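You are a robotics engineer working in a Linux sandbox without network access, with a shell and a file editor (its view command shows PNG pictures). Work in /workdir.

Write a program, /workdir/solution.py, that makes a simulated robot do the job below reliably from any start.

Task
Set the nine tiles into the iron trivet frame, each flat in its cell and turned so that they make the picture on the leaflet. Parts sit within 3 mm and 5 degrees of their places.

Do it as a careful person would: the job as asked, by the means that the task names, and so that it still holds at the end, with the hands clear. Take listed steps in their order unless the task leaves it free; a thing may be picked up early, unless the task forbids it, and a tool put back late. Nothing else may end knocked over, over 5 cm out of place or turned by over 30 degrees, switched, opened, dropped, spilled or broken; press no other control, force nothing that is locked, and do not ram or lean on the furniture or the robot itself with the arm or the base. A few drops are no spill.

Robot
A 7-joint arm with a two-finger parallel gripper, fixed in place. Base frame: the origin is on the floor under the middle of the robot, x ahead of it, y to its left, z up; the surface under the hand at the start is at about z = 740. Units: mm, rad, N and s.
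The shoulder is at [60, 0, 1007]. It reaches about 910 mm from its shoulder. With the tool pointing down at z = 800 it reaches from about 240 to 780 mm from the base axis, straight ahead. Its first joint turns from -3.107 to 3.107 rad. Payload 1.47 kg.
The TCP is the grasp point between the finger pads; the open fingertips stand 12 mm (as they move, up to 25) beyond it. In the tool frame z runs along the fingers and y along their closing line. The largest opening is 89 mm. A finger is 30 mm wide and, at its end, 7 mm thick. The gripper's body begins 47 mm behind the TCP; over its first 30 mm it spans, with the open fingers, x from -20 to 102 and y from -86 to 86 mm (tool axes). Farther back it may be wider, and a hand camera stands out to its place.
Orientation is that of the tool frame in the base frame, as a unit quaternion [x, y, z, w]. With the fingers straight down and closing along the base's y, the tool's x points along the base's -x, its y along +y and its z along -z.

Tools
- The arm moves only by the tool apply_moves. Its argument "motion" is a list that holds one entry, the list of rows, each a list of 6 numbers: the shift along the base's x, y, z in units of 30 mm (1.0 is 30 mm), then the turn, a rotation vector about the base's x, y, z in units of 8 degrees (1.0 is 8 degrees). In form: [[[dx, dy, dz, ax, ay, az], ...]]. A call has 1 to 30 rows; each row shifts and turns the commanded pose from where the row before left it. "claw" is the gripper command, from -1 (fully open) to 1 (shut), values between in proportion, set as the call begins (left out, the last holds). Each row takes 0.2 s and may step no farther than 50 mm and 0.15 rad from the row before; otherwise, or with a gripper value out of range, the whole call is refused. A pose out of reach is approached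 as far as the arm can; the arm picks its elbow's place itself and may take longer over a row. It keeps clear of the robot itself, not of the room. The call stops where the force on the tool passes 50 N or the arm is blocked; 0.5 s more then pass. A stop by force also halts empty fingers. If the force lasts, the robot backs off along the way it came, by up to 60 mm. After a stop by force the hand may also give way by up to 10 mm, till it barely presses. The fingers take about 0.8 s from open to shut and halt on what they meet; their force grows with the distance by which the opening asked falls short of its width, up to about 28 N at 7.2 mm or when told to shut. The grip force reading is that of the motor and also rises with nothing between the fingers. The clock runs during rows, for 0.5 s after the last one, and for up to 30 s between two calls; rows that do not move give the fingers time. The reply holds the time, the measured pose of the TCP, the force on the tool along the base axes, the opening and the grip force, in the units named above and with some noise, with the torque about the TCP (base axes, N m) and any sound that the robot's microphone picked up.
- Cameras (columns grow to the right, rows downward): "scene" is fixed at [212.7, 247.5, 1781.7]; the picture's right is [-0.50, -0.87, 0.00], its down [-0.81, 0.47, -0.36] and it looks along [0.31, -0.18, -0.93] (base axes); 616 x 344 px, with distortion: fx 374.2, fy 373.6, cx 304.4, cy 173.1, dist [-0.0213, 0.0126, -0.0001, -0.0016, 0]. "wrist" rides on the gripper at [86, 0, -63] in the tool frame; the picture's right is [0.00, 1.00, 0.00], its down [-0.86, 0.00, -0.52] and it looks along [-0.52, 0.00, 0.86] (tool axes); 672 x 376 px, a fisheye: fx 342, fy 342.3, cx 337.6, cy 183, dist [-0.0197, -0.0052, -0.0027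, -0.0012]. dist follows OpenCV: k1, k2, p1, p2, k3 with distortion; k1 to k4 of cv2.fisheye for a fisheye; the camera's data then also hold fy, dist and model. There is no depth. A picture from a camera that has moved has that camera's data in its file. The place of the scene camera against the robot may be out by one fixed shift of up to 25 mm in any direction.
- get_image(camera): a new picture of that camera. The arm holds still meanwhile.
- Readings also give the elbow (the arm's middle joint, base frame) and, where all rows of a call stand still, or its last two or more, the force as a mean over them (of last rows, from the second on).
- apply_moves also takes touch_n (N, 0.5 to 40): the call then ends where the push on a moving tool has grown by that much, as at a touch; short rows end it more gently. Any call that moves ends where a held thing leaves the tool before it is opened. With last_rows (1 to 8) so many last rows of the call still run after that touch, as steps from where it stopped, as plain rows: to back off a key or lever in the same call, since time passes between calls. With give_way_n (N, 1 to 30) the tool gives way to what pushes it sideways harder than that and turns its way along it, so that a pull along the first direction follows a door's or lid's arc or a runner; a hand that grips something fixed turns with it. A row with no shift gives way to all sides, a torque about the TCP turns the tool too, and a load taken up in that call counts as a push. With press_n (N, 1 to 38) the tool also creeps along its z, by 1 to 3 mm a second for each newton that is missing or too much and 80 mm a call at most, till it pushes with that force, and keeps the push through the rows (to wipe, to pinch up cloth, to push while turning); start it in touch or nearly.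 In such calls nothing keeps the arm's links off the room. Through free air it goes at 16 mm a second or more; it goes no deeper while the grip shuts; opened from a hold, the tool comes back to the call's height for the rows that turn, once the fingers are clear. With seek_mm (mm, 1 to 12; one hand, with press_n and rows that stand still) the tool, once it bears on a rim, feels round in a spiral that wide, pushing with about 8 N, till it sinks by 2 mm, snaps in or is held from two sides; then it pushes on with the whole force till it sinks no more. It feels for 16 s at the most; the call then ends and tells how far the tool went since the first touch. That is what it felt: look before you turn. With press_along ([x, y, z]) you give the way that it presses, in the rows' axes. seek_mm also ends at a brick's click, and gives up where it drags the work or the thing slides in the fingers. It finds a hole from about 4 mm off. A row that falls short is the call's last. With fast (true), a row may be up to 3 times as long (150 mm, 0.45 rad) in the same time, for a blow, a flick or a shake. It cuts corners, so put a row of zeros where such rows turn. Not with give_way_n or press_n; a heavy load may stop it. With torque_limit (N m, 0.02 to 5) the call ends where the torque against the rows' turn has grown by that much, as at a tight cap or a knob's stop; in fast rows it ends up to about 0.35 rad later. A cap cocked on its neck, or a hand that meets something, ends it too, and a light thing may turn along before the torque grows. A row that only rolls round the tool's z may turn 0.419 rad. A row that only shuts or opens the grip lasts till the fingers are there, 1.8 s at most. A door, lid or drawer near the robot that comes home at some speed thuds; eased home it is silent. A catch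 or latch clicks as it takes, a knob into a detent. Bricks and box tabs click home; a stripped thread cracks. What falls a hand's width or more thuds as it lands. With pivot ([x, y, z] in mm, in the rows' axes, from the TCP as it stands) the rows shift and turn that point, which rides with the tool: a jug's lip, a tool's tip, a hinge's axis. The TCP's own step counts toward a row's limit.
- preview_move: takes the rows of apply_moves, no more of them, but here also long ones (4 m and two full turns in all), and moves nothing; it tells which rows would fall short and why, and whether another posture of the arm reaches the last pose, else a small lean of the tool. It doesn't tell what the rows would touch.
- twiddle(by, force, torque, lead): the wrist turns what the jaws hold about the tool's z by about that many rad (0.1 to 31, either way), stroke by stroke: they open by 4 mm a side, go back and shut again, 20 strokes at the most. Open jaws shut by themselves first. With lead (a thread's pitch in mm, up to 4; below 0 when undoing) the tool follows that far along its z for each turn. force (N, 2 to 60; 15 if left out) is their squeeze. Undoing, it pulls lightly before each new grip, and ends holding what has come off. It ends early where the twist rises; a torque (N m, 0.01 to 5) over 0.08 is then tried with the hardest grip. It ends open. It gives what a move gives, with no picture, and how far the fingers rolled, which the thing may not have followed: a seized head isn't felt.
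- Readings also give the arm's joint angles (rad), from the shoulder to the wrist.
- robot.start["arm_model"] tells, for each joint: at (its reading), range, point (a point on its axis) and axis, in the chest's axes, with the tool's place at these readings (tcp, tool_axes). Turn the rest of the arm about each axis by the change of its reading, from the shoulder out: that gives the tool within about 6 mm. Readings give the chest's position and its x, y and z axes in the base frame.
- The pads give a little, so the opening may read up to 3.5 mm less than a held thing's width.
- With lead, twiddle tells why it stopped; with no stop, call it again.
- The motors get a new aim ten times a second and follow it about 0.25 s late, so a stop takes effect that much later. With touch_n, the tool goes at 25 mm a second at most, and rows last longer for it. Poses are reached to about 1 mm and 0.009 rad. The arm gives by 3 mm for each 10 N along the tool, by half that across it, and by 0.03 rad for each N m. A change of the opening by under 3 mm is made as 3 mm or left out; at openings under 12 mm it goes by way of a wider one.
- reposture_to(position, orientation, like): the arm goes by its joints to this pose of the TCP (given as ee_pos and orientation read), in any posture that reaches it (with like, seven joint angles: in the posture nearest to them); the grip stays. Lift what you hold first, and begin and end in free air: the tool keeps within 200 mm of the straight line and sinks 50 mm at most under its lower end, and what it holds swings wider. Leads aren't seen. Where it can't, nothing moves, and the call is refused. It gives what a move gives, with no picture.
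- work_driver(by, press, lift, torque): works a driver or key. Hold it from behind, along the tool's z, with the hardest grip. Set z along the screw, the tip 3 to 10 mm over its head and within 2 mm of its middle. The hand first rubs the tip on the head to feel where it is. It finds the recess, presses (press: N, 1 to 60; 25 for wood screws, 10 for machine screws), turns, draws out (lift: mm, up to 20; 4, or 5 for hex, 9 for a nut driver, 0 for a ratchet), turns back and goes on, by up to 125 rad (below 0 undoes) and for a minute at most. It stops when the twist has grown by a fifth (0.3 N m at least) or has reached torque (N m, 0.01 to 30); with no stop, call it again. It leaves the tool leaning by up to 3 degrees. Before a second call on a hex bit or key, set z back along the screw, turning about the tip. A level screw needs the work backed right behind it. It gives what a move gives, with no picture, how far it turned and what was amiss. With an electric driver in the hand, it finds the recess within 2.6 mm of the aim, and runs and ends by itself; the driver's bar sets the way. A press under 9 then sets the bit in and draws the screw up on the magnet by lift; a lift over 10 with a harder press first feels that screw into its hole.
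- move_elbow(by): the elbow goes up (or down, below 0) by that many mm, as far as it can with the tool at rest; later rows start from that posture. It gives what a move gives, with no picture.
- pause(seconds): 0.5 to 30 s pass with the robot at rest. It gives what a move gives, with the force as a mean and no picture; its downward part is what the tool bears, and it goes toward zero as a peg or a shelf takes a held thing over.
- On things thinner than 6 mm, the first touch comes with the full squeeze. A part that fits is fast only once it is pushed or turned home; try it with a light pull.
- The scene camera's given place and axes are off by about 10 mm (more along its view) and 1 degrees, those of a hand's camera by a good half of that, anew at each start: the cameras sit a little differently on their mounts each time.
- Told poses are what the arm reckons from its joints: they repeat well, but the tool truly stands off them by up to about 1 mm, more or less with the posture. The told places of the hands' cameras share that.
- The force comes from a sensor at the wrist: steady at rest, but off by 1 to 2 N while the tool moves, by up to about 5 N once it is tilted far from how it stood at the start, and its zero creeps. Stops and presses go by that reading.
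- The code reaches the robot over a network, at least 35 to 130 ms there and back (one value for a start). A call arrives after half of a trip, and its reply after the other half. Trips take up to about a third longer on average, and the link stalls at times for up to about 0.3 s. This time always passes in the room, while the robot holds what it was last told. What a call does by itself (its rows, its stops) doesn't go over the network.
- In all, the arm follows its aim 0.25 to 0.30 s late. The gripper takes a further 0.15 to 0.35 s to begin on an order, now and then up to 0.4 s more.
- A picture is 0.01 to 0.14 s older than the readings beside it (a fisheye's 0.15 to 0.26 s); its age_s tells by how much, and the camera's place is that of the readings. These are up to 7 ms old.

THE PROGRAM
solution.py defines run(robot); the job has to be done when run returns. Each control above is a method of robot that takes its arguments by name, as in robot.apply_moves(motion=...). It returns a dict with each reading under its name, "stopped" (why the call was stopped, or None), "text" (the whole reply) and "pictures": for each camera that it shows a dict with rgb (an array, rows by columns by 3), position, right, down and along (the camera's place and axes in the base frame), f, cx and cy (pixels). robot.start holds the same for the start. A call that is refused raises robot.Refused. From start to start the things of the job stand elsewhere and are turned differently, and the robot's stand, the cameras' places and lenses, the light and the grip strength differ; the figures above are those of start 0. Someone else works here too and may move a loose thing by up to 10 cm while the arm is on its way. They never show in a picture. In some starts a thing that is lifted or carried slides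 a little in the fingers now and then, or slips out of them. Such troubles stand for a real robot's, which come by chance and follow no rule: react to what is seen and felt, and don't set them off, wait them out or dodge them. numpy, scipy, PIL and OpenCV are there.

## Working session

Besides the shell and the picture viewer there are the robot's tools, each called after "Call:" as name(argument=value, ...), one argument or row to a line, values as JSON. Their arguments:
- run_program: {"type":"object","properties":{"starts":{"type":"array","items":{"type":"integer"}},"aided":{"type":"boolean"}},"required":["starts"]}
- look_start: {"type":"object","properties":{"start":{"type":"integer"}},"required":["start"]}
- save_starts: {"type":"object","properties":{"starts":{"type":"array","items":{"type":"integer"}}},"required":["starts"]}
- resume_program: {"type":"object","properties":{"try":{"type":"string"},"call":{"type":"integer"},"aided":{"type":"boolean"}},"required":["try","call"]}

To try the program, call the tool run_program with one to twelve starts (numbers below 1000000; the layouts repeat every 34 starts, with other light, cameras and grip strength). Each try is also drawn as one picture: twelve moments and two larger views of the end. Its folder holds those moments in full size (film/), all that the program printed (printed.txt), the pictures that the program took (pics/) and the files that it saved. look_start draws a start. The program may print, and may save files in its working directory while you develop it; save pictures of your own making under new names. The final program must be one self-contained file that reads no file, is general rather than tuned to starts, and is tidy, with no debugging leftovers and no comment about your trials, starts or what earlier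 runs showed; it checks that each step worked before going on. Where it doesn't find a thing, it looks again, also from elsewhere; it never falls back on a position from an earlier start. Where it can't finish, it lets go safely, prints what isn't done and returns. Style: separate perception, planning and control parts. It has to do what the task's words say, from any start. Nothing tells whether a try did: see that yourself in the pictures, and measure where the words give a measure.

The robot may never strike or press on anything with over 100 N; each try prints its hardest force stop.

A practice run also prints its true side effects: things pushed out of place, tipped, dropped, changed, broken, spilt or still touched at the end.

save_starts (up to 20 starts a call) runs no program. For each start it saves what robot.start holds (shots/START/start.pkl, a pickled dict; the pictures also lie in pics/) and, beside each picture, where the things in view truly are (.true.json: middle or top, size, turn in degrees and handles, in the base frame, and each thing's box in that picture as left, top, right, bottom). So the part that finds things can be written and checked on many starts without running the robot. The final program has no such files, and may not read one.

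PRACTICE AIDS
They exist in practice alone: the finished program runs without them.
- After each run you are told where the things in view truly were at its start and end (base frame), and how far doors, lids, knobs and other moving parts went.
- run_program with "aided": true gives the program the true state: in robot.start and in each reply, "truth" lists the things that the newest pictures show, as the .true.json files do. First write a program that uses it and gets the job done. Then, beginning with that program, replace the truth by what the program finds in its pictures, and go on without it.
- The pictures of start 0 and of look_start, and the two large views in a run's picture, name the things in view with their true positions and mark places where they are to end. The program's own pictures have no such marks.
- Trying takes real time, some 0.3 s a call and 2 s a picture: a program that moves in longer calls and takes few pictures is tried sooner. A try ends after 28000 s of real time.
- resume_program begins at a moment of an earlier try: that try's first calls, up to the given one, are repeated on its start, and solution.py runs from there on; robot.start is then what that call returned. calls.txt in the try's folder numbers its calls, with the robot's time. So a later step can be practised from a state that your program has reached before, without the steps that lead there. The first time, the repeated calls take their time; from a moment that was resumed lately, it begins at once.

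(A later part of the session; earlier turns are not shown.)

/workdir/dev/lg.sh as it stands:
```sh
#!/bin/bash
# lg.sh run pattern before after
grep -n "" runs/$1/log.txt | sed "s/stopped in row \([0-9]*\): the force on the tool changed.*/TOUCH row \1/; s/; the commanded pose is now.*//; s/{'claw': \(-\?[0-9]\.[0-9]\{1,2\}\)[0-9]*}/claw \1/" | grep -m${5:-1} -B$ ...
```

```bash
cd /workdir && for s in 1 2 3 4 5 6; do echo "== $s"; grep -E "^(PLAN|TROUBLE|NUDGE|SURVEY|  CHECK|  table|  down|  held|  frame fit)" runs/009_start$s/log.txt | cut -c1-200 | head -75; done | head -330
```

```text
== 1
SURVEY frame [ 554.4 -100.9  763. ] 0.1 0.0 leaflet [ 742.8 -198.5  740. ] 2.5 0.0 [('petal', '[ 639.2 -384.   751. ] -9.9 0.0', 0.99), ('leaf', '[ 345.4 -373.9  751. ] 22.2 0.0', 0.99), ('petal', '[ 
PLAN sunflower [431.   90.6 751. ] 29.3 0.0 grip [ 0.   0.  18.7] 0.0 0.0 (0, 0) cost 0.8
  table at -0.3
  held 0.92 [ 0.2 -0.8 -0.1] 0.1 0.2 tilt [0.14 0.2  0.12]
  frame fit [ 0.39 -0.   -0.1 ] [0.01 0.05 0.09] [77. 12.] 90
  down at 0.2
  frame fit [0.34 0.05 0.03] [-0.    0.04  0.07] [67. 18.] 86
  CHECK (0, 0) 0.97 [ 0.6 -0.3 -0. ] 0.1 0.1 True
PLAN petal [ 537.3 -258.3  751. ] -173.1 0.0 grip [ 0.   0.  18.7] 180.0 0.0 (-1, 0) cost 0.6
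  table at -0.4
  held 0.94 [-0.3  0.8  0.4] 0.2 0.1 tilt [ 0.12 -0.03  0.25]
  frame fit [ 0.23  0.31 -0.07] [-0.04  0.02  0.04] [48. 15.] 63
  down at 0.5
  frame fit [ 0.14  0.05 -0.3 ] [-0.02  0.01  0.03] [47. 25.] 72
  CHECK (-1, 0) 0.98 [ 0.3 -0.3 -0.3] 0.2 0.6 True
PLAN petal [ 348.8 -134.   751. ] 68.7 0.0 grip [ 0.   0.  18.7] 0.0 0.0 (0, 1) cost 0.8
  table at -0.5
  held 0.95 [0.2 1.  0.6] 0.1 0.1 tilt [-0.1   0.04  0.11]
  frame fit [-0.13  0.19  0.22] [-0.03 -0.01  0.05] [38. 42.] 85
  down at -0.1
  frame fit [0.21 0.2  0.18] [ 0.02 -0.05  0.05] [71. 38.] 111
  CHECK (0, 1) 0.98 [-0.3 -0.1 -0.2] 0.3 0.1 True
PLAN petal [493.1 172.7 751. ] -167.9 0.0 grip [ 0.   0.  18.7] 180.0 0.0 (0, -1) cost 1.3
  table at -0.1
TROUBLE stopped in row 11: the held thing left the tool; the commanded pose is now the measured one
PLAN petal [520.9 -40.3 777.6] -118.3 16.0 grip [ 0.   0.  18.7] 0.0 0.0 (0, -1) cost 3.8
TROUBLE stopped in row 3: the held thing left the tool; the commanded pose is now the measured one
PLAN petal [536.9 -64.  779.5] -113.8 0.0 grip [ 0.   0.  18.7] 0.0 0.0 (0, -1) cost 0.4
  held 0.93 [-1.5 -0.2 -1. ] 0.3 0.4 tilt [0.22 0.37 0.31]
  frame fit [-0.38 -0.71 -0.09] [0.04 0.01 0.05] [35. 43.] 85
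  down at 0.1
  frame fit [-0.32 -0.7   0.17] [0.09 0.03 0.09] [46. 40.] 95
  CHECK (0, -1) 0.99 [-0.  -0.  -0.1] -0.0 0.2 True
PLAN petal [ 639.2 -384.   751. ] -9.9 0.0 grip [ 0.   0.  18.7] 0.0 0.0 (1, 0) cost 2.8
  table at -0.2
  held 0.94 [-0.9 -0.9 -0.3] 0.2 0.1 tilt [-0.14 -0.01  0.17]
  frame fit [ 0.53 -0.36  0.34] [-0.07  0.08 -0.14] [45. 28.] 90
  down at -0.1
  frame fit [ 0.7  -0.37  0.25] [-0.03  0.09 -0.13] [41. 50.] 108
  CHECK (1, 0) 0.98 [ 0.1 -0.  -0. ] -0.2 0.2 True
PLAN leaf [611.5  81.9 751. ] 45.8 0.0 grip [ 0.   0.  18.7] 0.0 0.0 (1, 1) cost 2.6
  table at -0.5
  held 0.96 [ 0.7 -0.9  0.3] 0.2 0.3 tilt [-0.01  0.3   0.22]
  frame fit [ 0.89 -0.3   0.37] [-0.13  0.08  0.02] [59. 25.] 105
  down at 4.4
  frame fit [ 0.84 -0.48  0.54] [-0.09  0.    0.08] [76. 49.] 141
  CHECK (1, 1) 0.99 [-0.4  0.4 -0.5] -0.2 0.2 True
PLAN leaf [ 359.  -241.1  751. ] 165.1 0.0 grip [ 0.   0.  18.7] 90.0 0.0 (-1, -1) cost 2.6
  table at -0.1
  held 0.98 [ 0.1 -0.3  0.4] 0.2 0.4 tilt [0.04 0.37 0.24]
  frame fit [-0.04 -0.92 -0.08] [ 0.03 -0.01  0.05] [35. 50.] 89
  down at 4.6
  frame fit [-0.09 -0.43 -0.06] [0.14 0.08 0.05] [40. 61.] 104
  CHECK (-1, -1) 0.99 [ 0.4 -0.6  0.4] 0.2 0.4 True
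PLAN leaf [ 493.5 -335.2  751. ] -95.5 0.0 grip [ 0.   0.  18.7] 0.0 0.0 (1, -1) cost 2.7
  table at -0.0
  held 0.95 [ 0.1 -0.3  0.3] 0.2 0.3 tilt [-0.21  0.24  0.16]
  frame fit [-0.08 -1.22  0.54] [0.04 0.08 0.07] [38. 56.] 97
  down at 4.5
  frame fit [-0.13 -0.87  0.6 ] [0.04 0.02 0.16] [36. 80.] 118
  CHECK (1, -1) 0.99 [-0.4  0.4 -0.5] -0.2 0.3 True
PLAN leaf [ 345.4 -373.9  751. ] 22.2 0.0 grip [ 0.   0.  18.7] 0.0 0.0 (-1, 1) cost 3.4
  table at -0.1
  held 0.97 [1.  0.8 0. ] 0.2 0.6 tilt [-0.5   0.28  0.24]
  frame fit [-0.04  0.45  0.32] [-0.03  0.04  0.05] [33. 30.] 72
  down at 2.9
  frame fit [-0.02  0.23  0.04] [-0.03 -0.03  0.05] [37. 65.] 109
  CHECK (-1, 1) 0.95 [ 0.2  0.1 -0.2] 0.2 0.4 True
  frame fit [ 0.13  0.05 -0.12] [-0.05  0.01  0.05] [38. 81.] 119
  CHECK (-1, -1) 1.00 [ 0.7 -0.3 -0.2] 0.1 0.2 True
  CHECK (-1, 0) 0.32 [ 28.   27.2 -59.2] -0.3 18.3 False
  CHECK (-1, 1) 1.00 [ 0.2  0.3 -0.5] 0.1 0.2 True
  CHECK (0, -1) 1.00 [ 0.9  0.6 -0.1] 0.0 0.2 True
  CHECK (0, 0) 0.99 [ 0.5 -0.7 -0. ] 0.1 0.2 True
  CHECK (0, 1) 0.99 [-0.5 -0.5 -0.3] 0.0 0.2 True
== 2
SURVEY frame [554.3 -99.2 763. ] 0.1 0.0 leaflet [ 711.  -125.3  740. ] 4.2 0.0 [('leaf', '[ 471.8 -492.5  751. ] -154.2 0.0', 0.99), ('petal', '[ 529.6 -251.4  751. ] -8.1 0.0', 0.99), ('petal', '[ 5
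PLAN sunflower [459.5 251.3 751. ] 14.6 0.0 grip [ 0.   0.  18.7] 0.0 0.0 (0, 0) cost 1.3
  table at -0.4
  held 0.92 [-1.   1.5  1.5] -0.1 0.2 tilt [-0.11 -0.18 -0.07]
  frame fit [-0.11 -0.01  0.19] [-0.05  0.02  0.06] [72. 23.] 95
  down at 0.5
  frame fit [-0.24 -0.    0.3 ] [-0.06 -0.02  0.09] [73. 30.] 103
  CHECK (0, 0) 0.96 [ 0.  -0.1 -0.2] 0.1 0.2 True
PLAN petal [600.9  90.2 751. ] 122.3 0.0 grip [ 0.   0.  18.7] 0.0 0.0 (0, 1) cost 0.6
  table at -0.7
TROUBLE the fingers missed the tile
PLAN petal [ 529.6 -251.4  751. ] -8.1 0.0 grip [ 0.   0.  18.7] 0.0 0.0 (0, -1) cost 0.7
  table at 8.5
TROUBLE the fingers didn't meet the table where they should
PLAN petal [ 512.5 -369.   751. ] 25.1 0.0 grip [ 0.   0.  18.7] 0.0 0.0 (0, -1) cost 1.1
  table at -0.5
  held 0.93 [-1.3 -0.6  0.5] 0.4 0.3 tilt [-0.01  0.31  0.38]
  frame fit [-0.34 -0.33  0.27] [0.04 0.02 0.06] [36. 39.] 81
  down at 0.2
  frame fit [-0.46 -0.1   0.08] [0.02 0.   0.01] [38. 39.] 80
  CHECK (0, -1) 0.99 [-0.3 -0.6 -0.1] 0.1 0.3 True
PLAN petal [615.2 260.6 751. ] 163.8 0.0 grip [ 0.   0.  18.7] 180.0 0.0 (0, 1) cost 1.3
  table at -0.5
  held 0.92 [0.8 0.7 1.2] 0.4 0.4 tilt [0.2  0.4  0.35]
  frame fit [-0.06  0.3   0.07] [ 0.02 -0.01  0.04] [17. 52.] 70
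  down at 0.5
  frame fit [-0.15  0.27  0.03] [ 0.02 -0.05  0.06] [22. 52.] 76
  CHECK (0, 1) 0.99 [ 0.3  0.1 -0.1] -0.0 0.5 True
PLAN petal [ 530.3 -250.1  751. ] -8.0 0.0 grip [ 0.   0.  18.7] 0.0 0.0 (1, 0) cost 2.2
  table at 8.5
TROUBLE the fingers didn't meet the table where they should
PLAN petal [ 530.7 -250.2  751. ] -8.0 0.0 grip [ 0.   0.  18.7] 0.0 0.0 (1, 0) cost 2.1
  table at 8.4
TROUBLE the fingers didn't meet the table where they should
PLAN petal [ 530.8 -250.1  751. ] -7.9 0.0 grip [ 0.   0.  18.7] 0.0 0.0 (1, 0) cost 2.2
  table at 8.4
TROUBLE the fingers didn't meet the table where they should
PLAN petal [ 530.6 -250.1  751. ] -7.9 0.0 grip [ 0.   0.  18.7] 0.0 0.0 (1, 0) cost 2.2
  table at 8.4
TROUBLE the fingers didn't meet the table where they should
PLAN petal [ 530.7 -250.   751. ] -7.9 0.0 grip [ 0.   0.  18.7] 0.0 0.0 (1, 0) cost 2.2
  table at 8.6
TROUBLE the fingers didn't meet the table where they should
PLAN petal [ 530.7 -250.   751. ] -7.9 0.0 grip [ 0.   0.  18.7] 0.0 0.0 (1, 0) cost 2.2
  table at 8.4
TROUBLE the fingers didn't meet the table where they should
PLAN petal [ 530.7 -250.2  751. ] -8.0 0.0 grip [ 0.   0.  18.7] 0.0 0.0 (1, 0) cost 2.1
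  table at 8.4
TROUBLE the fingers didn't meet the table where they should
PLAN petal [ 530.8 -250.2  751. ] -7.9 0.0 grip [ 0.   0.  18.7] 0.0 0.0 (1, 0) cost 2.1
  table at 8.4
TROUBLE the fingers didn't meet the table where they should
PLAN petal [ 530.9 -250.1  751. ] -7.9 0.0 grip [ 0.   0.  18.7] 0.0 0.0 (1, 0) cost 2.2
  table at 8.4
TROUBLE the fingers didn't meet the table where they should
PLAN petal [ 530.1 -250.3  751. ] -8.0 0.0 grip [ 0.   0.  18.7] 0.0 0.0 (1, 0) cost 2.1
  table at 8.5
TROUBLE the fingers didn't meet the table where they should
PLAN petal [ 530.7 -250.   751. ] -8.1 0.0 grip [ 0.   0.  18.7] 0.0 0.0 (1, 0) cost 2.2
  table at 8.2
TROUBLE the fingers didn't meet the table where they should
PLAN petal [ 530.6 -250.2  751. ] -7.9 0.0 grip [ 0.   0.  18.7] 0.0 0.0 (1, 0) cost 2.1
  table at 8.2
TROUBLE the fingers didn't meet the table where they should
PLAN petal [ 530.7 -250.2  751. ] -7.9 0.0 grip [ 0.   0.  18.7] 0.0 0.0 (1, 0) cost 2.1
  table at 8.6
TROUBLE the fingers didn't meet the table where they should
PLAN petal [ 530.8 -250.   751. ] -8.0 0.0 grip [ 0.   0.  18.7] 0.0 0.0 (1, 0) cost 2.2
  table at 8.0
TROUBLE the fingers didn't meet the table where they should
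PLAN petal [ 530.6 -250.1  751. ] -8.0 0.0 grip [ 0.   0.  18.7] 0.0 0.0 (1, 0) cost 2.2
  table at 8.3
TROUBLE the fingers didn't meet the table where they should
PLAN petal [ 530.7 -250.2  751. ] -8.0 0.0 grip [ 0.   0.  18.7] 0.0 0.0 (1, 0) cost 2.1
  table at 8.4
== 3
SURVEY frame [654.6  -1.5 763. ] -0.4 0.0 leaflet [ 817.6 -115.7  740. ] 2.0 0.0 [('petal', '[592.9 165.3 751. ] -132.3 0.0', 1.0), ('petal', '[786.6 168.1 751. ] -110.3 0.0', 1.0), ('leaf', '[ 684.4 
PLAN sunflower [579.9 310.6 751. ] 24.3 0.0 grip [ 0.   0.  18.7] 0.0 0.0 (0, 0) cost 1.1
  table at -0.5
  held 0.93 [ 0.1 -1.   1. ] -0.4 0.3 tilt [ 0.13 -0.28 -0.37]
  frame fit [-0.    0.08  0.18] [ 0.02  0.03 -0.01] [72. 31.] 103
  down at 0.1
  frame fit [ 0.22 -0.23  0.06] [-0.04  0.01 -0.02] [75. 33.] 108
  CHECK (0, 0) 0.96 [ 0.6 -0.1 -0.2] -0.3 0.2 True
PLAN petal [592.9 165.3 751. ] -132.3 0.0 grip [ 0.   0.  18.7] 180.0 0.0 (-1, 0) cost 0.7
  table at -0.1
TROUBLE stopped in row 4: the held thing left the tool; the commanded pose is now the measured one
PLAN petal [ 598.8 -208.9  751. ] 68.1 0.0 grip [ 0.   0.  18.7] 0.0 0.0 (0, 1) cost 1.0
  table at -0.4
  held 0.92 [-0.7  0.4  0.3] -0.3 0.2 tilt [-0.01 -0.18 -0.34]
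  frame fit [-0.26 -0.23  0.2 ] [-0.04 -0.03  0.01] [54. 40.] 98
  down at 0.1
  frame fit [-0.02  0.16  0.06] [-0.06 -0.02  0.08] [67. 42.] 113
  CHECK (0, 1) 0.98 [ 0.4 -0.4 -0.2] -0.2 0.1 True
PLAN petal [ 453.2 -232.8  751. ] 74.3 0.0 grip [ 0.   0.  18.7] 180.0 0.0 (-1, 0) cost 1.2
  table at -0.3
  held 0.94 [2.  1.1 0.5] -0.3 0.2 tilt [ 0.17 -0.01 -0.34]
  frame fit [ 0.1  -0.54  0.23] [-0.04  0.02 -0.03] [50. 17.] 67
  down at 0.0
  frame fit [ 0.13 -0.4  -0.2 ] [-0.04  0.03 -0.02] [48. 24.] 75
  CHECK (-1, 0) 0.98 [ 0.4 -0.3 -0.3] -0.3 0.6 True
PLAN petal [597.1 128.2 751. ] -142.7 0.0 grip [ 0.   0.  18.7] 90.0 0.0 (0, -1) cost 4.2
  table at -0.2
  held 0.97 [ 1.2 -0.9 -0.1] -0.4 0.2 tilt [ 0.17 -0.03 -0.41]
  frame fit [ 0.39 -0.16 -0.11] [-0.09  0.05 -0.03] [62. 51.] 113
  down at 4.1
  frame fit [ 0.33  0.18 -0.31] [-0.08  0.03 -0.01] [81. 57.] 138
  CHECK (0, -1) 0.98 [ 0.4  0.2 -0.2] -0.0 0.3 True
PLAN petal [786.6 168.1 751. ] -110.3 0.0 grip [-0.  -1.8 19.6] 90.0 35.0 None cost 11.2
  table at -0.2
PLAN petal [610.1 399.7 751. ] -54.0 0.0 grip [ 0.   0.  18.7] 0.0 0.0 (1, 0) cost 1.7
  table at -0.5
TROUBLE stopped in row 5: the held thing left the tool; the commanded pose is now the measured one
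PLAN petal [627.7 321.9 751. ] -51.6 0.0 grip [ 0.   0.  18.7] 0.0 0.0 (1, 0) cost 1.4
  table at -0.3
  held 0.96 [-1.7 -1.5 -0.1] -0.4 0.1 tilt [ 0.01  0.14 -0.43]
  frame fit [0.44 0.25 0.15] [-0.04  0.09 -0.18] [40. 41.] 96
  down at 2.9
  frame fit [0.32 0.33 0.19] [-0.05  0.03 -0.04] [40. 56.] 102
  CHECK (1, 0) 0.99 [-0.   0.3 -0. ] -0.9 0.2 True
PLAN leaf [482.3 -44.9 751. ] -72.8 0.0 grip [ 0.   0.  18.7] 90.0 0.0 (-1, -1) cost 2.7
  table at -0.4
  held 0.97 [0.4 1.3 0.5] -0.5 0.1 tilt [-0.04 -0.06 -0.46]
  frame fit [ 0.39 -0.73  0.2 ] [0.08 0.05 0.  ] [50. 64.] 117
  down at 4.5
  frame fit [ 0.3  -0.58 -0.18] [ 0.05  0.06 -0.02] [43. 71.] 117
  CHECK (-1, -1) 0.99 [ 0.1 -0.2 -0. ] -0.2 0.2 True
PLAN leaf [682.5 227.8 751. ] -63.1 0.0 grip [ 0.   0.  18.7] 90.0 0.0 (1, 1) cost 2.8
  table at -0.5
  held 0.96 [-0.3 -0.5  0.4] -0.1 0.3 tilt [-0.15 -0.28 -0.09]
  frame fit [-0.04  0.52 -0.1 ] [-0.03 -0.01 -0.03] [46. 48.] 100
  down at 4.8
  frame fit [-0.24  0.35 -0.06] [-0.07 -0.03 -0.  ] [58. 68.] 128
  CHECK (1, 1) 0.98 [ 0.2 -0.3 -0.2] -0.6 0.2 True
PLAN leaf [ 684.4 -223.3  751. ] 144.4 0.0 grip [ 0.   0.  18.7] 90.0 0.0 (1, -1) cost 3.0
  table at -0.4
  held 0.97 [ 1.  -1.6  0.5] -0.3 0.3 tilt [ 0.18  0.27 -0.28]
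  frame fit [ 4.03  0.29 -0.19] [0.12 0.09 0.07] [56. 18.] 84
  down at 5.4
  frame fit [ 3.99  0.25 -0.17] [0.06 0.04 0.02] [67. 22.] 97
  CHECK (1, -1) 0.99 [-0.3 -0.4  3. ] -0.3 6.3 False
NUDGE (1, -1) [-0.3 -0.4  3. ] -0.3 6.3
TROUBLE the arm fell short
NUDGE (1, -1) [0.  4.9 2.1] -0.2 6.2
TROUBLE the arm fell short
NUDGE (1, -1) [0.3 0.2 0.1] -0.1 0.0
TROUBLE the arm fell short
PLAN leaf [710.1 -57.2 768.3] -90.4 0.0 grip [ 0.   0.  18.7] 0.0 0.0 (1, -1) cost 9.7
TROUBLE the fingers missed the tile
TROUBLE in recover the arm fell short
PLAN leaf [ 596.3 -462.4  751. ] 57.2 0.0 grip [ 0.   0.  18.7] 0.0 0.0 (-1, 1) cost 3.8
== 4
SURVEY frame [705.7  -1.4 763. ] -0.0 0.0 leaflet [905.3  75.3 740. ] -14.0 0.0 [('petal', '[718.  266.5 751. ] -178.4 0.0', 0.99), ('leaf', '[ 530.1 -279.4  751. ] -162.1 0.0', 0.99), ('leaf', '[ 672
PLAN sunflower [658.3 164.6 751. ] 56.0 0.0 grip [ 0.   0.  18.7] 0.0 0.0 (0, 0) cost 0.7
  table at -0.2
  held 0.86 [-0.3  0.2  0.4] -0.0 0.2 tilt [-0.15 -0.19 -0.04]
  frame fit [-0.05  0.46  0.03] [-0.1   0.02 -0.03] [44. 75.] 122
  down at 3.3
  frame fit [-0.17 -0.01 -0.07] [-0.07 -0.05 -0.05] [55. 77.] 133
  CHECK (0, 0) 0.95 [ 0.4 -0.3  0. ] 0.0 0.1 True
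PLAN petal [718.  266.5 751. ] -178.4 0.0 grip [ 0.   0.  18.7] 180.0 0.0 (-1, 0) cost 0.9
  table at -0.1
  held 0.92 [ 0.1  0.8 -0.4] -0.2 0.2 tilt [ 0.09 -0.15 -0.16]
  frame fit [-0.11  0.01 -0.16] [-0.06 -0.04 -0.08] [44. 20.] 64
  down at -0.2
  frame fit [-0.05  0.08  0.03] [-0.06 -0.06 -0.04] [52. 27.] 79
  CHECK (-1, 0) 0.97 [-0.1  0.5 -0.3] 0.3 0.1 True
PLAN petal [490.1 -81.6 751. ] 37.0 0.0 grip [ 0.   0.  18.7] 0.0 0.0 (0, 1) cost 1.0
  table at -0.2
  held 0.90 [-0.4 -0.1  0.8] -0.1 0.3 tilt [-0.24 -0.24 -0.14]
  frame fit [-0.29  0.22  0.28] [-0.05 -0.06 -0.11] [40. 55.] 96
  down at 0.2
  frame fit [-0.09  0.3   0.23] [-0.06 -0.   -0.13] [64. 41.] 107
  CHECK (0, 1) 0.97 [ 0.2 -0.  -0.2] -0.0 0.3 True
PLAN petal [624.7 359.6 751. ] -59.1 0.0 grip [ 0.   0.  18.7] 0.0 0.0 (1, 0) cost 1.5
  table at 0.1
  held 0.93 [-0.9 -1.3 -0.1] -0.2 0.2 tilt [ 0.16 -0.17 -0.17]
  frame fit [-0.01 -0.25  0.2 ] [-0.01 -0.07 -0.07] [49. 21.] 70
  down at 2.0
  frame fit [-0.11  0.01 -0.31] [-0.03 -0.18 -0.05] [38. 56.] 96
  CHECK (1, 0) 0.97 [ 0.4 -0.4 -0.1] 0.1 0.3 True
PLAN petal [ 804.5 -266.4  751. ] -115.8 0.0 grip [ 0.   0.6 19.4] 90.0 25.0 None cost 9.7
  table at 0.0
PLAN petal [ 610.1 -399.7  751. ] -126.0 0.0 grip [ 0.   0.  18.7] 0.0 0.0 (0, -1) cost 1.3
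  table at -0.3
  held 0.92 [ 0.8 -0.3  0.7] -0.1 0.1 tilt [ 0.07 -0.12 -0.11]
  frame fit [-0.45 -0.94 -0.08] [ 0.01 -0.07  0.04] [32. 54.] 94
  down at 0.2
  frame fit [-0.35 -0.71  0.02] [-0.01 -0.02  0.09] [29. 39.] 78
  CHECK (0, -1) 0.99 [-0.1 -0.5 -0. ] 0.4 0.3 True
PLAN leaf [ 668.9 -159.1  751. ] -85.8 0.0 grip [ 0.   0.  18.7] 180.0 0.0 (1, -1) cost 2.5
  table at -0.3
  held 0.92 [-0.1 -0.2 -0. ] -0.2 0.2 tilt [ 0.09 -0.14 -0.22]
  frame fit [-0.15  0.04 -0.7 ] [-0.03 -0.04 -0.1 ] [18. 34.] 52
  down at 5.1
  frame fit [-0.12 -0.07 -0.56] [-0.04 -0.07 -0.12] [42. 55.] 97
  CHECK (1, -1) 0.98 [-0.3 -0.6  0.5] 1.1 0.4 True
PLAN leaf [ 672.7 -274.3  751. ] -160.5 0.0 grip [ 0.   0.  18.7] 90.0 0.0 (-1, -1) cost 2.8
  table at -0.0
  held 0.97 [0.1 0.  0.5] -0.2 0.2 tilt [-0.16  0.17 -0.25]
  frame fit [-0.31 -1.1   0.15] [ 0.03 -0.04 -0.03] [22. 42.] 67
  down at 5.0
  frame fit [-0.16 -0.56  0.14] [ 0.04 -0.03 -0.04] [41. 74.] 117
  CHECK (-1, -1) 0.99 [ 0.4 -1.2 -0.2] 0.3 0.4 True
PLAN leaf [421.3 134.8 751. ] -136.8 0.0 grip [ 0.   0.  18.7] 180.0 0.0 (-1, 1) cost 3.2
  table at -0.3
  held 0.96 [-2.9  0.2  0.8] -0.3 0.1 tilt [-0.06  0.08 -0.29]
  frame fit [-0.37  0.05  0.22] [ 0.02 -0.   -0.05] [20. 32.] 52
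  down at 4.5
  frame fit [-0.09  0.19 -0.  ] [ 0.05 -0.1  -0.04] [40. 56.] 97
  CHECK (-1, 1) 0.99 [0.  0.2 0.2] -0.8 0.2 True
PLAN leaf [ 530.1 -279.4  751. ] -162.1 0.0 grip [ 0.   0.  18.7] 90.0 0.0 (1, 1) cost 3.8
  table at -0.2
TROUBLE stopped in row 15: the held thing left the tool; the commanded pose is now the measured one
SURVEY frame [705.7  -1.4 763. ] -0.0 0.0 leaflet [904.6  72.6 740. ] -14.0 0.0 [('leaf', '[ 655. -114.  751.] -90.5 0.0', 0.97)]
PLAN leaf [ 655. -114.  751.] -90.5 0.0 grip [ 0.6  0.  19.4] 0.0 25.0 None cost 18.4
PLAN leaf [ 651.2 -199.4  751. ] -90.2 0.0 grip [ 0.   0.  18.7] 0.0 0.0 (1, 1) cost 3.2
  table at -0.3
  held 0.97 [-2.1 -1.1 -0.5] -0.2 0.2 tilt [-0.15 -0.05 -0.17]
  frame fit [-0.11  0.15 -0.06] [-0.02  0.   -0.09] [21. 25.] 51
  down at 3.9
  frame fit [ 0.02 -0.05 -0.07] [ 0.02  0.   -0.04] [61. 37.] 99
  CHECK (1, 1) 0.99 [-0.8  0.1 -0.3] -0.1 0.2 True
  frame fit [-0.22  0.15 -0.4 ] [-0.07 -0.01 -0.09] [15. 83.] 98
  CHECK (-1, -1) 1.00 [ 0.6 -0.5 -0.2] 0.3 0.1 True
  CHECK (-1, 0) 0.67 [-0.1  0.9 -0.4] 0.6 0.9 True
  CHECK (-1, 1) 0.98 [-0.   0.6 -0.5] -0.8 0.2 True
== 5
SURVEY frame [556.3   0.8 763. ] 0.5 0.0 leaflet [761.7   3.9 740. ] -10.9 0.0 [('leaf', '[ 472.1 -182.3  751. ] 22.9 0.0', 1.0), ('petal', '[576.7 397.9 751. ] -173.9 0.0', 1.0), ('petal', '[365.6  3
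PLAN sunflower [425.2 170.7 751. ] 45.7 0.0 grip [ 0.   0.  18.7] 0.0 0.0 (0, 0) cost 0.8
  table at -0.4
  held 0.88 [-1.  -0.8  0.7] 0.6 0.1 tilt [ 0.01 -0.1   0.57]
  frame fit [-0.26 -0.22  0.18] [-0.04 -0.01  0.  ] [19. 77.] 96
  down at 0.2
  frame fit [-0.16 -0.25  0.07] [-0.01 -0.04  0.01] [26. 72.] 100
  CHECK (0, 0) 0.96 [ 0.7 -0.5  0.2] -0.1 0.1 True
PLAN petal [365.6  32.7 751. ] -139.9 0.0 grip [ 0.   0.  18.7] 180.0 0.0 (-1, 0) cost 0.6
  table at -0.3
  held 0.94 [ 0.6 -0.8  0.3] 0.6 0.5 tilt [-0.54  0.04  0.56]
  frame fit [-0.21  0.3   0.01] [-0.03 -0.01 -0.02] [52. 17.] 69
  down at 0.2
  frame fit [-0.18  0.49  0.01] [-0.04 -0.   -0.03] [52. 25.] 77
  CHECK (-1, 0) 0.98 [-0.3  0.1 -0.1] -0.1 0.7 True
PLAN petal [ 695.3 -320.4  751. ] -106.9 0.0 grip [ 0.   0.  18.7] 0.0 0.0 (0, -1) cost 1.1
  table at -0.3
  held 0.90 [0.9 1.  1.1] 0.3 0.6 tilt [ 0.3  -0.55  0.33]
  frame fit [-0.49 -0.07  0.05] [-0.05  0.03 -0.09] [48. 39.] 93
  down at -0.0
  frame fit [-0.5  -0.03 -0.1 ] [-0.03  0.03  0.03] [37. 39.] 89
  CHECK (0, -1) 0.99 [ 0.3  0.1 -0. ] -0.1 0.2 True
PLAN petal [324.6 254.3 751. ] 12.9 0.0 grip [ 0.   0.  18.7] 0.0 0.0 (0, 1) cost 1.2
  table at -0.6
  held 0.92 [ 0.2 -1.   0.8] 0.4 0.1 tilt [0.05 0.05 0.44]
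```

```bash
cd /workdir && ls runs/009_start2 runs/009_start2/film; cat shots/2/pics/*wrist*.true.json | head -60; nproc; free -g
```

```text
runs/009_start2:
calls.txt
film
film.png
log.pkl
log.txt
pics
printed.txt
solution.py

runs/009_start2/film:
00_0s.png
01_25s.png
02_79s.png
03_106s.png
04_139s.png
05_178s.png
06_250s.png
07_310s.png
08_385s.png
09_477s.png
10_655s.png
11_744s.png
{"time_s": 0.0, "things": [{"name": "sunflower tile", "centre": [460.0, 252.0, 745.0], "size": [50.0, 50.0, 11.0], "yaw": -75.0, "tilt": 0, "foot_top_z": [740.0, 751.0], "box": [510, 88, 546, 132]}, {"name": "petal tile", "centre": [514.0, -369.0, 745.0], "size": [50.0, 50.0, 11.0], "yaw": -65.0, "tilt": 0, "foot_top_z": [740.0, 751.0], "box": [101, 127, 140, 169]}, {"name": "petal tile", "centre": [602.0, 91.0, 745.0], "size": [50.0, 50.0, 11.0], "yaw": 32.0, "tilt": 0, "foot_top_z": [740.0, 751.0], "box": [392, 174, 437, 215]}, {"name": "petal tile", "centre": [532.0, -251.0, 745.0], "size": [50.0, 50.0, 11.0], "yaw": -98.0, "tilt": 0, "foot_top_z": [740.0, 751.0], "box": [166, 137, 202, 175]}, {"name": "petal tile", "centre": [615.0, 260.0, 745.0], "size": [50.0, 50.0, 11.0], "yaw": 74.0, "tilt": 0, "foot_top_z": [740.0, 751.0], "box": [491, 183, 530, 217]}, {"name": "leaf tile", "centre": [400.0, 117.0, 745.0], "size": [50.0, 50.0, 11.0], "yaw": -6.0, "tilt": 0, "foot_top_z": [740.0, 751.0], "box": [423, 38, 473, 84]}, {"name": "leaf tile", "centre": [635.0, -285.0, 745.0], "size": [50.0, 50.0, 11.0], "yaw": -90.0, "tilt": 0, "foot_top_z": [740.0, 751.0], "box": [162, 198, 198, 227]}, {"name": "leaf tile", "centre": [474.0, -487.0, 745.0], "size": [50.0, 50.0, 11.0], "yaw": 116.0, "tilt": 0, "foot_top_z": [740.0, 751.0], "box": [50, 110, 83, 152]}, {"name": "leaf tile", "centre": [631.0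, -396.0, 745.0], "size": [50.0, 50.0, 11.0], "yaw": 122.0, "tilt": 0, "foot_top_z": [740.0, 751.0], "box": [110, 192, 145, 227]}, {"name": "iron trivet frame", "centre": [555.0, -100.0, 751.0], "size": [213.0, 213.0, 23.0], "yaw": -90.0, "tilt": 0, "foot_top_z": [740.0, 763.0], "box": [208, 96, 359, 232]}]}2
               total        used        free      shared  buff/cache   available
Mem:               3           0           3           0           0           3
Swap:              0           0           0
```

```bash
cd /workdir && W=230 dev/lg.sh 009_start1 "left the tool" 6 8 3; echo; W=230 dev/lg.sh 009_start3 "left the tool" 5 6 4; echo;  W=230 dev/lg.sh 009_start4 "left the tool" 5 8 1; cat runs/009_start3/printed.txt | tail -20
```

```text
94:  seen [('petal', '[493.2 174.2 751. ] -167.9 0.4', 0.99)]
95:   move 15 {'touch_n': 3.0} to [493.2 174.2 756.3] 12.1 0.0 err [0.1 0.  3.9] [-0.1 -0.1 -0.2] q [ 1.06  0.45 -0.66  2.24  0.49  0.59 -0.18] o 65.9 F [0.3, 0.0, 0.3] t 134.3 TOUCH row 12
96:  table at -0.1
97:   move 2 {} to [493.2 174.2 769.6] 12.1 0.0 err [-0.5  0.5  0.1] [-0.1 -0.2 -0.2] q [ 1.07  0.43 -0.68  2.24  0.46  0.61 -0.16] o 65.9 F [0.3, 0.1, 0.3] t 135.3 
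98:   move 2 claw 1.0 to [493.1 174.3 769.6] 12.1 0.0 err [-0.6  0.1  0.2] [-0.1 -0.1 -0.2] q [ 1.07  0.43 -0.68  2.24  0.46  0.61 -0.16] o 50.0 F [0.4, -0.2, 0.3] t 137.5 
99:   move 4 {} to [493.  174.3 814.7] 12.1 0.0 err [-0.6  0.2  0.2] [-0.1 -0.1 -0.2] q [ 1.14  0.31 -0.76  2.24  0.32  0.7  -0.06] o 50.0 F [-0.1, 0.3, 0.1] t 139.0 
100:   move 17 {} to [ 554.6 -155.9  814.7] 90.1 0.0 err [-14.   77.4  -0.5] [  0.2   0.2 -18.4] q [ 0.48  0.36 -0.66  2.15  0.33  0.74 -1.65] o 30.0 F [0.1, 0.3, 0.2] t 141.8 stopped in row 11: the held thing left the tool
101:TROUBLE stopped in row 11: the held thing left the tool
102:   move 2 claw -0.48 to [540.6 -78.5 814.2] 71.8 0.2 err [0.3 0.2 0. ] [-0.1 -0.1  0. ] q [ 0.48  0.36 -0.66  2.15  0.33  0.74 -1.65] o 65.5 F [0.2, -0.2, 0.2] t 143.6 
103:   move 1 {} to [540.7 -78.4 816. ] 71.8 0.2 err [-0.1 -0.   0.6] [-0.1 -0.1  0. ] q [ 0.48  0.35 -0.66  2.15  0.32  0.74 -1.65] o 65.5 F [0.2, 0.0, 0.2] t 144.4 
104:   move 6 claw -0.48 to [540.7 -78.5 906. ] 71.8 0.2 err [-0.4  0.2  0.2] [-0.1 -0.1 -0. ] q [ 0.53  0.16 -0.72  2.07  0.13  0.95 -1.51] o 65.5 F [0.3, 0.1, 0.0] t 146.2 
105:  picture 21
106:  seen [('petal', '[520.9 -40.3 777.6] -118.3 16.0', 1.0), ('sunflower', '[ 555.1 -101.1  768.8] 0.3 0.5', 0.98)]
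107:PLAN petal [520.9 -40.3 777.6] -118.3 16.0 grip [ 0.   0.  18.7] 0.0 0.0 (0, -1) cost 3.8
108:   move 30 claw -0.48 to [515.7 -40.3 820.6] -118.3 16.0 err [0.5 0.6 1.6] [-0.1 -0.1  0. ] q [ 1.13  0.24 -1.15  2.49  0.69  0.34  1.47] o 65.5 F [0.5, -0.1, 0.1] t 154.2 
109:   move 3 claw -0.48 to [515.7 -40.3 820.6] -118.3 16.0 err [0.5 0.6 1.6] [-0.1 -0.1  0. ] q [ 1.13  0.24 -1.15  2.49  0.69  0.34  1.47] o 65.5 F [0.5, -0.1, -0.1] t 155.4 
110:  picture 22
111:  seen [('petal', '[521.3 -40.9 777.9] -118.2 15.9', 0.99)]
112:   move 9 {'touch_n': 3.0} to [516.2 -41.  795.9] -118.2 15.9 err [0.7 0.3 1. ] [ 0.2  0.1 -0.1] q [ 0.94  0.31 -0.94  2.46  0.88  0.32  1.32] o 65.5 F [0.7, -0.1, 0.0] t 158.5 
113:   move 2 claw 1.0 to [516.3 -40.9 796.2] -118.2 15.9 err [0.6 0.4 0.8] [ 0.3  0.1 -0.1] q [ 0.94  0.31 -0.95  2.46  0.88  0.32  1.32] o 50.0 F [0.6, 0.0, 0.2] t 160.7 
114:   move 3 {} to [516.5 -40.8 820.9] -118.2 15.9 err [-0.1  0.3  0.1] [ 0.3  0.1 -0.1] q [ 1.09  0.24 -1.12  2.48  0.7   0.35  1.46] o 50.0 F [0.4, 0.1, -0.3] t 161.9 
115:   move 10 {} to [ 554.6 -155.9  814.7] -89.9 0.0 err [-23.1  69.1   4.1] [  3.6  -9.1 -17.6] q [ 0.81  0.35 -1.    2.3   0.68  0.58  1.17] o 38.9 F [0.2, -0.1, 0.2] t 163.1 stopped in row 3: the held thing left the tool
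116:TROUBLE stopped in row 3: the held thing left the tool
117:   move 2 claw -0.48 to [531.5 -86.8 818.8] -107.1 9.8 err [-0.2  0.1 -0.1] [0. 0. 0.] q [ 0.81  0.35 -1.    2.3   0.68  0.58  1.17] o 66.2 F [0.3, 0.4, 0.3] t 164.9 
118:   move 1 {} to [531.4 -86.8 818.8] -107.1 9.8 err [-0.1  0.1 -0.1] [ 0. -0. -0.] q [ 0.81  0.35 -1.    2.3   0.68  0.58  1.17] o 66.2 F [0.4, 0.3, 0.3] t 165.7 
119:   move 6 claw -0.48 to [531.4 -86.8 906. ] -107.1 9.8 err [0.4 0.2 0.6] [ 0. -0. -0.] q [ 1.18  0.04 -1.39  2.26  0.17  0.72  1.55] o 66.2 F [0.2, 0.2, 0.2] t 167.6 
120:  picture 23
121:  seen [('petal', '[536.9 -64.  779.5] -113.8 0.4', 1.0), ('petal', '[ 499.5 -101.1  768.9] -179.6 0.5', 0.97), ('sunflower', '[ 555.5 -101.3  768.1] 0.3 0.2', 0.86)]
122:   move 21 claw -1.0 to [ 510.    0. 1130.] 0.0 30.0 err [-0.2  0.1  1.4] [ 0.1 -0.1 -0.1] q [ 1.11 -0.78 -0.76  2.18 -0.78  1.12  0.57] o 88.4 F [0.2, -0.2, 0.4] t 173.4 
123:   reposture [ 510.     0.4 1129.7] -0.1 29.8 [-0.   -0.48  0.    2.23  0.    0.87  0.  ] None

59:   move 15 {'touch_n': 3.0} to [594.6 163.4 756.3] 47.5 0.0 err [0.1 0.6 3.9] [ 0.1  0.  -0.1] q [ 0.45  0.6  -0.16  1.86  0.15  0.7  -0.63] o 66.0 F [-0.4, 0.3, 1.2] t 95.4 TOUCH row 14
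60:  table at -0.1
61:   move 2 {} to [594.6 163.4 769.6] 47.5 0.0 err [ 0.4  0.4 -0.4] [ 0.2  0.2 -0.1] q [ 0.45  0.58 -0.17  1.86  0.14  0.72 -0.63] o 66.0 F [0.4, 0.1, 0.1] t 96.5 
62:   move 2 claw 1.0 to [594.7 163.5 769.5] 47.5 0.0 err [ 0.4  0.4 -0.1] [ 0.1  0.  -0.1] q [ 0.45  0.58 -0.17  1.86  0.14  0.72 -0.62] o 50.1 F [0.3, 0.0, 0.1] t 98.8 
63:   move 4 {} to [594.8 163.6 814.7] 47.5 0.0 err [-0.3  0.4  0.1] [ 0.1  0.  -0.1] q [ 0.46  0.49 -0.18  1.85  0.12  0.81 -0.61] o 50.1 F [0.3, 0.9, -0.6] t 100.2 
64:   move 10 {} to [599.6  -1.1 814.7] -0.4 0.0 err [-2.7 95.5  0.3] [ 0.2 -0.1 27.3] q [ 0.41  0.45 -0.26  1.92  0.16  0.79 -0.41] o 27.9 F [0.3, -0.1, 0.4] t 101.5 stopped in row 4: the held thing left the tool
65:TROUBLE stopped in row 4: the held thing left the tool
66:   move 2 claw -0.48 to [596.9  94.4 815. ] 26.8 0.3 err [-0.1  0.  -0.2] [-0.1  0.1  0. ] q [ 0.41  0.46 -0.26  1.92  0.16  0.79 -0.4 ] o 66.0 F [0.2, -0.1, 0.3] t 103.6 
67:   move 1 {} to [596.9  94.4 816. ] 26.8 0.3 err [ 0.   0.1 -0.2] [-0.1  0.1  0. ] q [ 0.41  0.45 -0.26  1.91  0.16  0.8  -0.4 ] o 66.0 F [0.0, 0.0, 0.2] t 104.5 
68:   move 6 claw -0.48 to [596.9  94.4 906. ] 26.8 0.3 err [ 0.  -0.1  0. ] [-0.1  0.1  0. ] q [ 0.42  0.32 -0.28  1.83  0.1   1.01 -0.36] o 66.0 F [0.0, 0.1, -0.1] t 106.4 
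69:  picture 16
70:  seen [('petal', '[597.1 128.2 750.5] -142.7 0.4', 1.0), ('sunflower', '[654.6  -1.9 769. ] -0.7 0.3', 0.99), ('leaf', '[482.3 -44.9 750.9] -72.8 0.3', 0.98)]
71:PLAN petal [ 598.8 -208.9  751. ] 68.1 0.0 grip [ 0.   0.  18.7] 0.0 0.0 (0, 1) cost 1.0
--
149:   move 15 {'touch_n': 3.0} to [610.6 399.1 756.3] -54.4 0.0 err [0.5 0.5 3.5] [ 0.1 -0.1 -0. ] q [ 0.84  1.02 -0.35  1.14  0.35  1.04  1.42] o 66.0 F [0.1, 0.4, 1.1] t 219.6 TOUCH row 14
150:  table at -0.5
151:   move 2 {} to [610.6 399.1 769.2] -54.4 0.0 err [ 0.3  0.6 -0.3] [ 0.1 -0.1 -0. ] q [ 0.84  1.01 -0.36  1.14  0.35  1.05  1.42] o 66.0 F [0.6, 0.3, 0.2] t 220.7 
152:   move 2 claw 1.0 to [610.7 399.2 769.1] -54.4 0.0 err [ 0.3  0.5 -0. ] [ 0.1 -0.1 -0. ] q [ 0.84  1.01 -0.36  1.14  0.35  1.05  1.42] o 50.1 F [0.5, 0.3, 0.3] t 222.7 
153:   move 4 {} to [610.7 399.3 814.7] -54.4 0.0 err [ 0.5 -0.4  0.5] [ 0.1 -0.1 -0. ] q [ 0.84  0.94 -0.37  1.12  0.32  1.13  1.43] o 50.1 F [0.0, 0.3, -0.3] t 224.2 
154:   move 20 {} to [709.6  -1.9 814.7] -0.4 0.0 err [-73.5 296.    0.8] [  0.2   0.3 -39.7] q [ 0.71  0.8  -0.34  1.37  0.29  1.03  1.01] o 20.4 F [0.1, 0.5, -0.2] t 225.8 stopped in row 5: the held thing left the tool
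155:TROUBLE stopped in row 5: the held thing left the tool
156:   move 2 claw -0.48 to [636.1 294.1 815.5] -40.1 0.4 err [ 0.1  0.4 -0.1] [-0.  -0.1 -0.1] q [ 0.71  0.8  -0.34  1.37  0.29  1.03  1.02] o 66.0 F [0.2, 0.1, 0.4] t 227.7 
157:   move 1 {} to [636.1 294.2 816. ] -40.1 0.4 err [ 0.1  0.3 -0.5] [-0.  -0.1 -0.1] q [ 0.71  0.8  -0.34  1.37  0.29  1.03  1.02] o 66.0 F [0.2, 0.2, 0.3] t 228.6 
158:   move 6 claw -0.48 to [636.1 294.3 906. ] -40.1 0.4 err [-0.2  0.  -0.2] [-0.  -0.1 -0.1] q [ 0.7   0.7  -0.35  1.26  0.25  1.22  1.04] o 66.0 F [0.0, -0.2, 0.1] t 230.5 
159:  picture 28
160:  seen [('petal', '[627.7 321.9 750.7] -51.6 0.1', 1.0), ('leaf', '[682.5 227.8 750.9] -63.1 0.5', 0.98)]
161:PLAN petal [627.7 321.9 751. ] -51.6 0.0 grip [ 0.   0.  18.7] 0.0 0.0 (1, 0) cost 1.4

212:   move 15 {'touch_n': 3.0} to [ 529.8 -279.2  756.3] -72.2 0.0 err [-0.4 -0.4  3.8] [0.2 0.1 0.4] q [-0.17  0.6  -0.4   1.91  0.35  0.7   0.48] o 65.9 F [0.1, 0.4, 0.2] t 301.3 TOUCH row 13
213:  table at -0.2
214:   move 2 {} to [ 529.8 -279.2  769.5] -72.2 0.0 err [-0.2 -0.1 -0.1] [ 0.3 -0.   0.4] q [-0.16  0.58 -0.41  1.92  0.34  0.72  0.49] o 65.9 F [0.2, 0.2, -0.2] t 302.4 
215:   move 2 claw 1.0 to [ 529.7 -279.2  769.5] -72.2 0.0 err [ 0.1 -0.2  0.3] [ 0.1 -0.1  0.4] q [-0.16  0.58 -0.41  1.92  0.34  0.72  0.49] o 50.0 F [0.0, 0.2, -0.2] t 304.7 
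216:   move 4 {} to [ 529.7 -279.3  814.7] -72.2 0.0 err [-0.   0.1  0.5] [ 0.1 -0.1  0.4] q [-0.13  0.49 -0.44  1.9   0.28  0.81  0.52] o 50.0 F [0.1, 0.3, -0.6] t 306.2 
217:   move 27 {} to [760.7  53.6 814.7] 90.0 0.0 err [ -90.1 -127.6   -0.7] [ -0.2   0.2 -62.2] q [-0.1   0.66 -0.03  1.57  0.02  0.92 -0.62] o 9.7 F [0.0, 0.2, -0.4] t 309.8 stopped in row 15: the held thing left the tool
218:TROUBLE stopped in row 15: the held thing left the tool
219:   move 2 claw -0.48 to [670.6 -74.  814. ] 27.8 0.2 err [ 0.  -0.1  0.2] [ 0.1 -0.1 -0. ] q [-0.1   0.66 -0.03  1.57  0.02  0.92 -0.62] o 66.4 F [0.2, 0.4, -0.1] t 311.6 
220:   move 1 {} to [670.6 -74.  816. ] 27.8 0.2 err [ 0.  -0.4  0.6] [ 0.  -0.1 -0. ] q [-0.1   0.65 -0.03  1.57  0.02  0.92 -0.62] o 66.4 F [0.2, 0.0, -0.1] t 312.5 
221:   move 6 claw -0.48 to [670.6 -74.1 906. ] 27.8 0.2 err [-0.3  0.1  0. ] [ 0.1 -0.1 -0. ] q [-0.1   0.55 -0.03  1.47  0.02  1.13 -0.62] o 66.4 F [0.2, 0.4, -0.3] t 314.4 
222:  picture 38
223:  seen [('leaf', '[650.3  53.9 768.1] 89.2 0.3', 1.0), ('petal', '[651.1  -1.9 768.1] -179.7 0.3', 1.0), ('leaf', '[650.2 -55.8 768.1] -179.6 0.4', 0.99), ('petal', '[705.5 -56.9 768.6] -89.7 0.7', 0.99), ('sunflower', '[706.3
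224:   move 12 claw -1.0 to [ 548.6 -177.9 1130. ] -20.0 30.0 err [-1.  -0.  -0.4] [0.1 0.1 0.1] q [-0.23 -0.25 -0.11  2.04 -0.04  0.83  0.02] o 88.8 F [-0.6, 0.0, -0.2] t 318.8 
225:   reposture [ 548.3 -177.9 1130.4] -19.9 30.0 [-0.32 -0.25 -0.03  2.03 -0.01  0.83  0.  ] None
Trouble: stopped in row 5: the held thing left the tool; the commanded pose is now the measured one
Trouble: the arm fell short
Trouble: the arm fell short
Trouble: the arm fell short
Trouble: the fingers missed the tile
Trouble: the arm fell short
Trouble: the fingers missed the tile
Trouble: the arm fell short
Trouble: the fingers missed the tile
Trouble: the arm fell short
Trouble: the fingers missed the tile
Trouble: the arm fell short
Trouble: the fingers missed the tile
Trouble: the arm fell short
Trouble: the fingers missed the tile
Trouble: the arm fell short
Trouble: the fingers missed the tile
Trouble: the arm fell short
Giving up: what is needed can't be found or reached
Not done: leaf tile in cell (1, -1)
```

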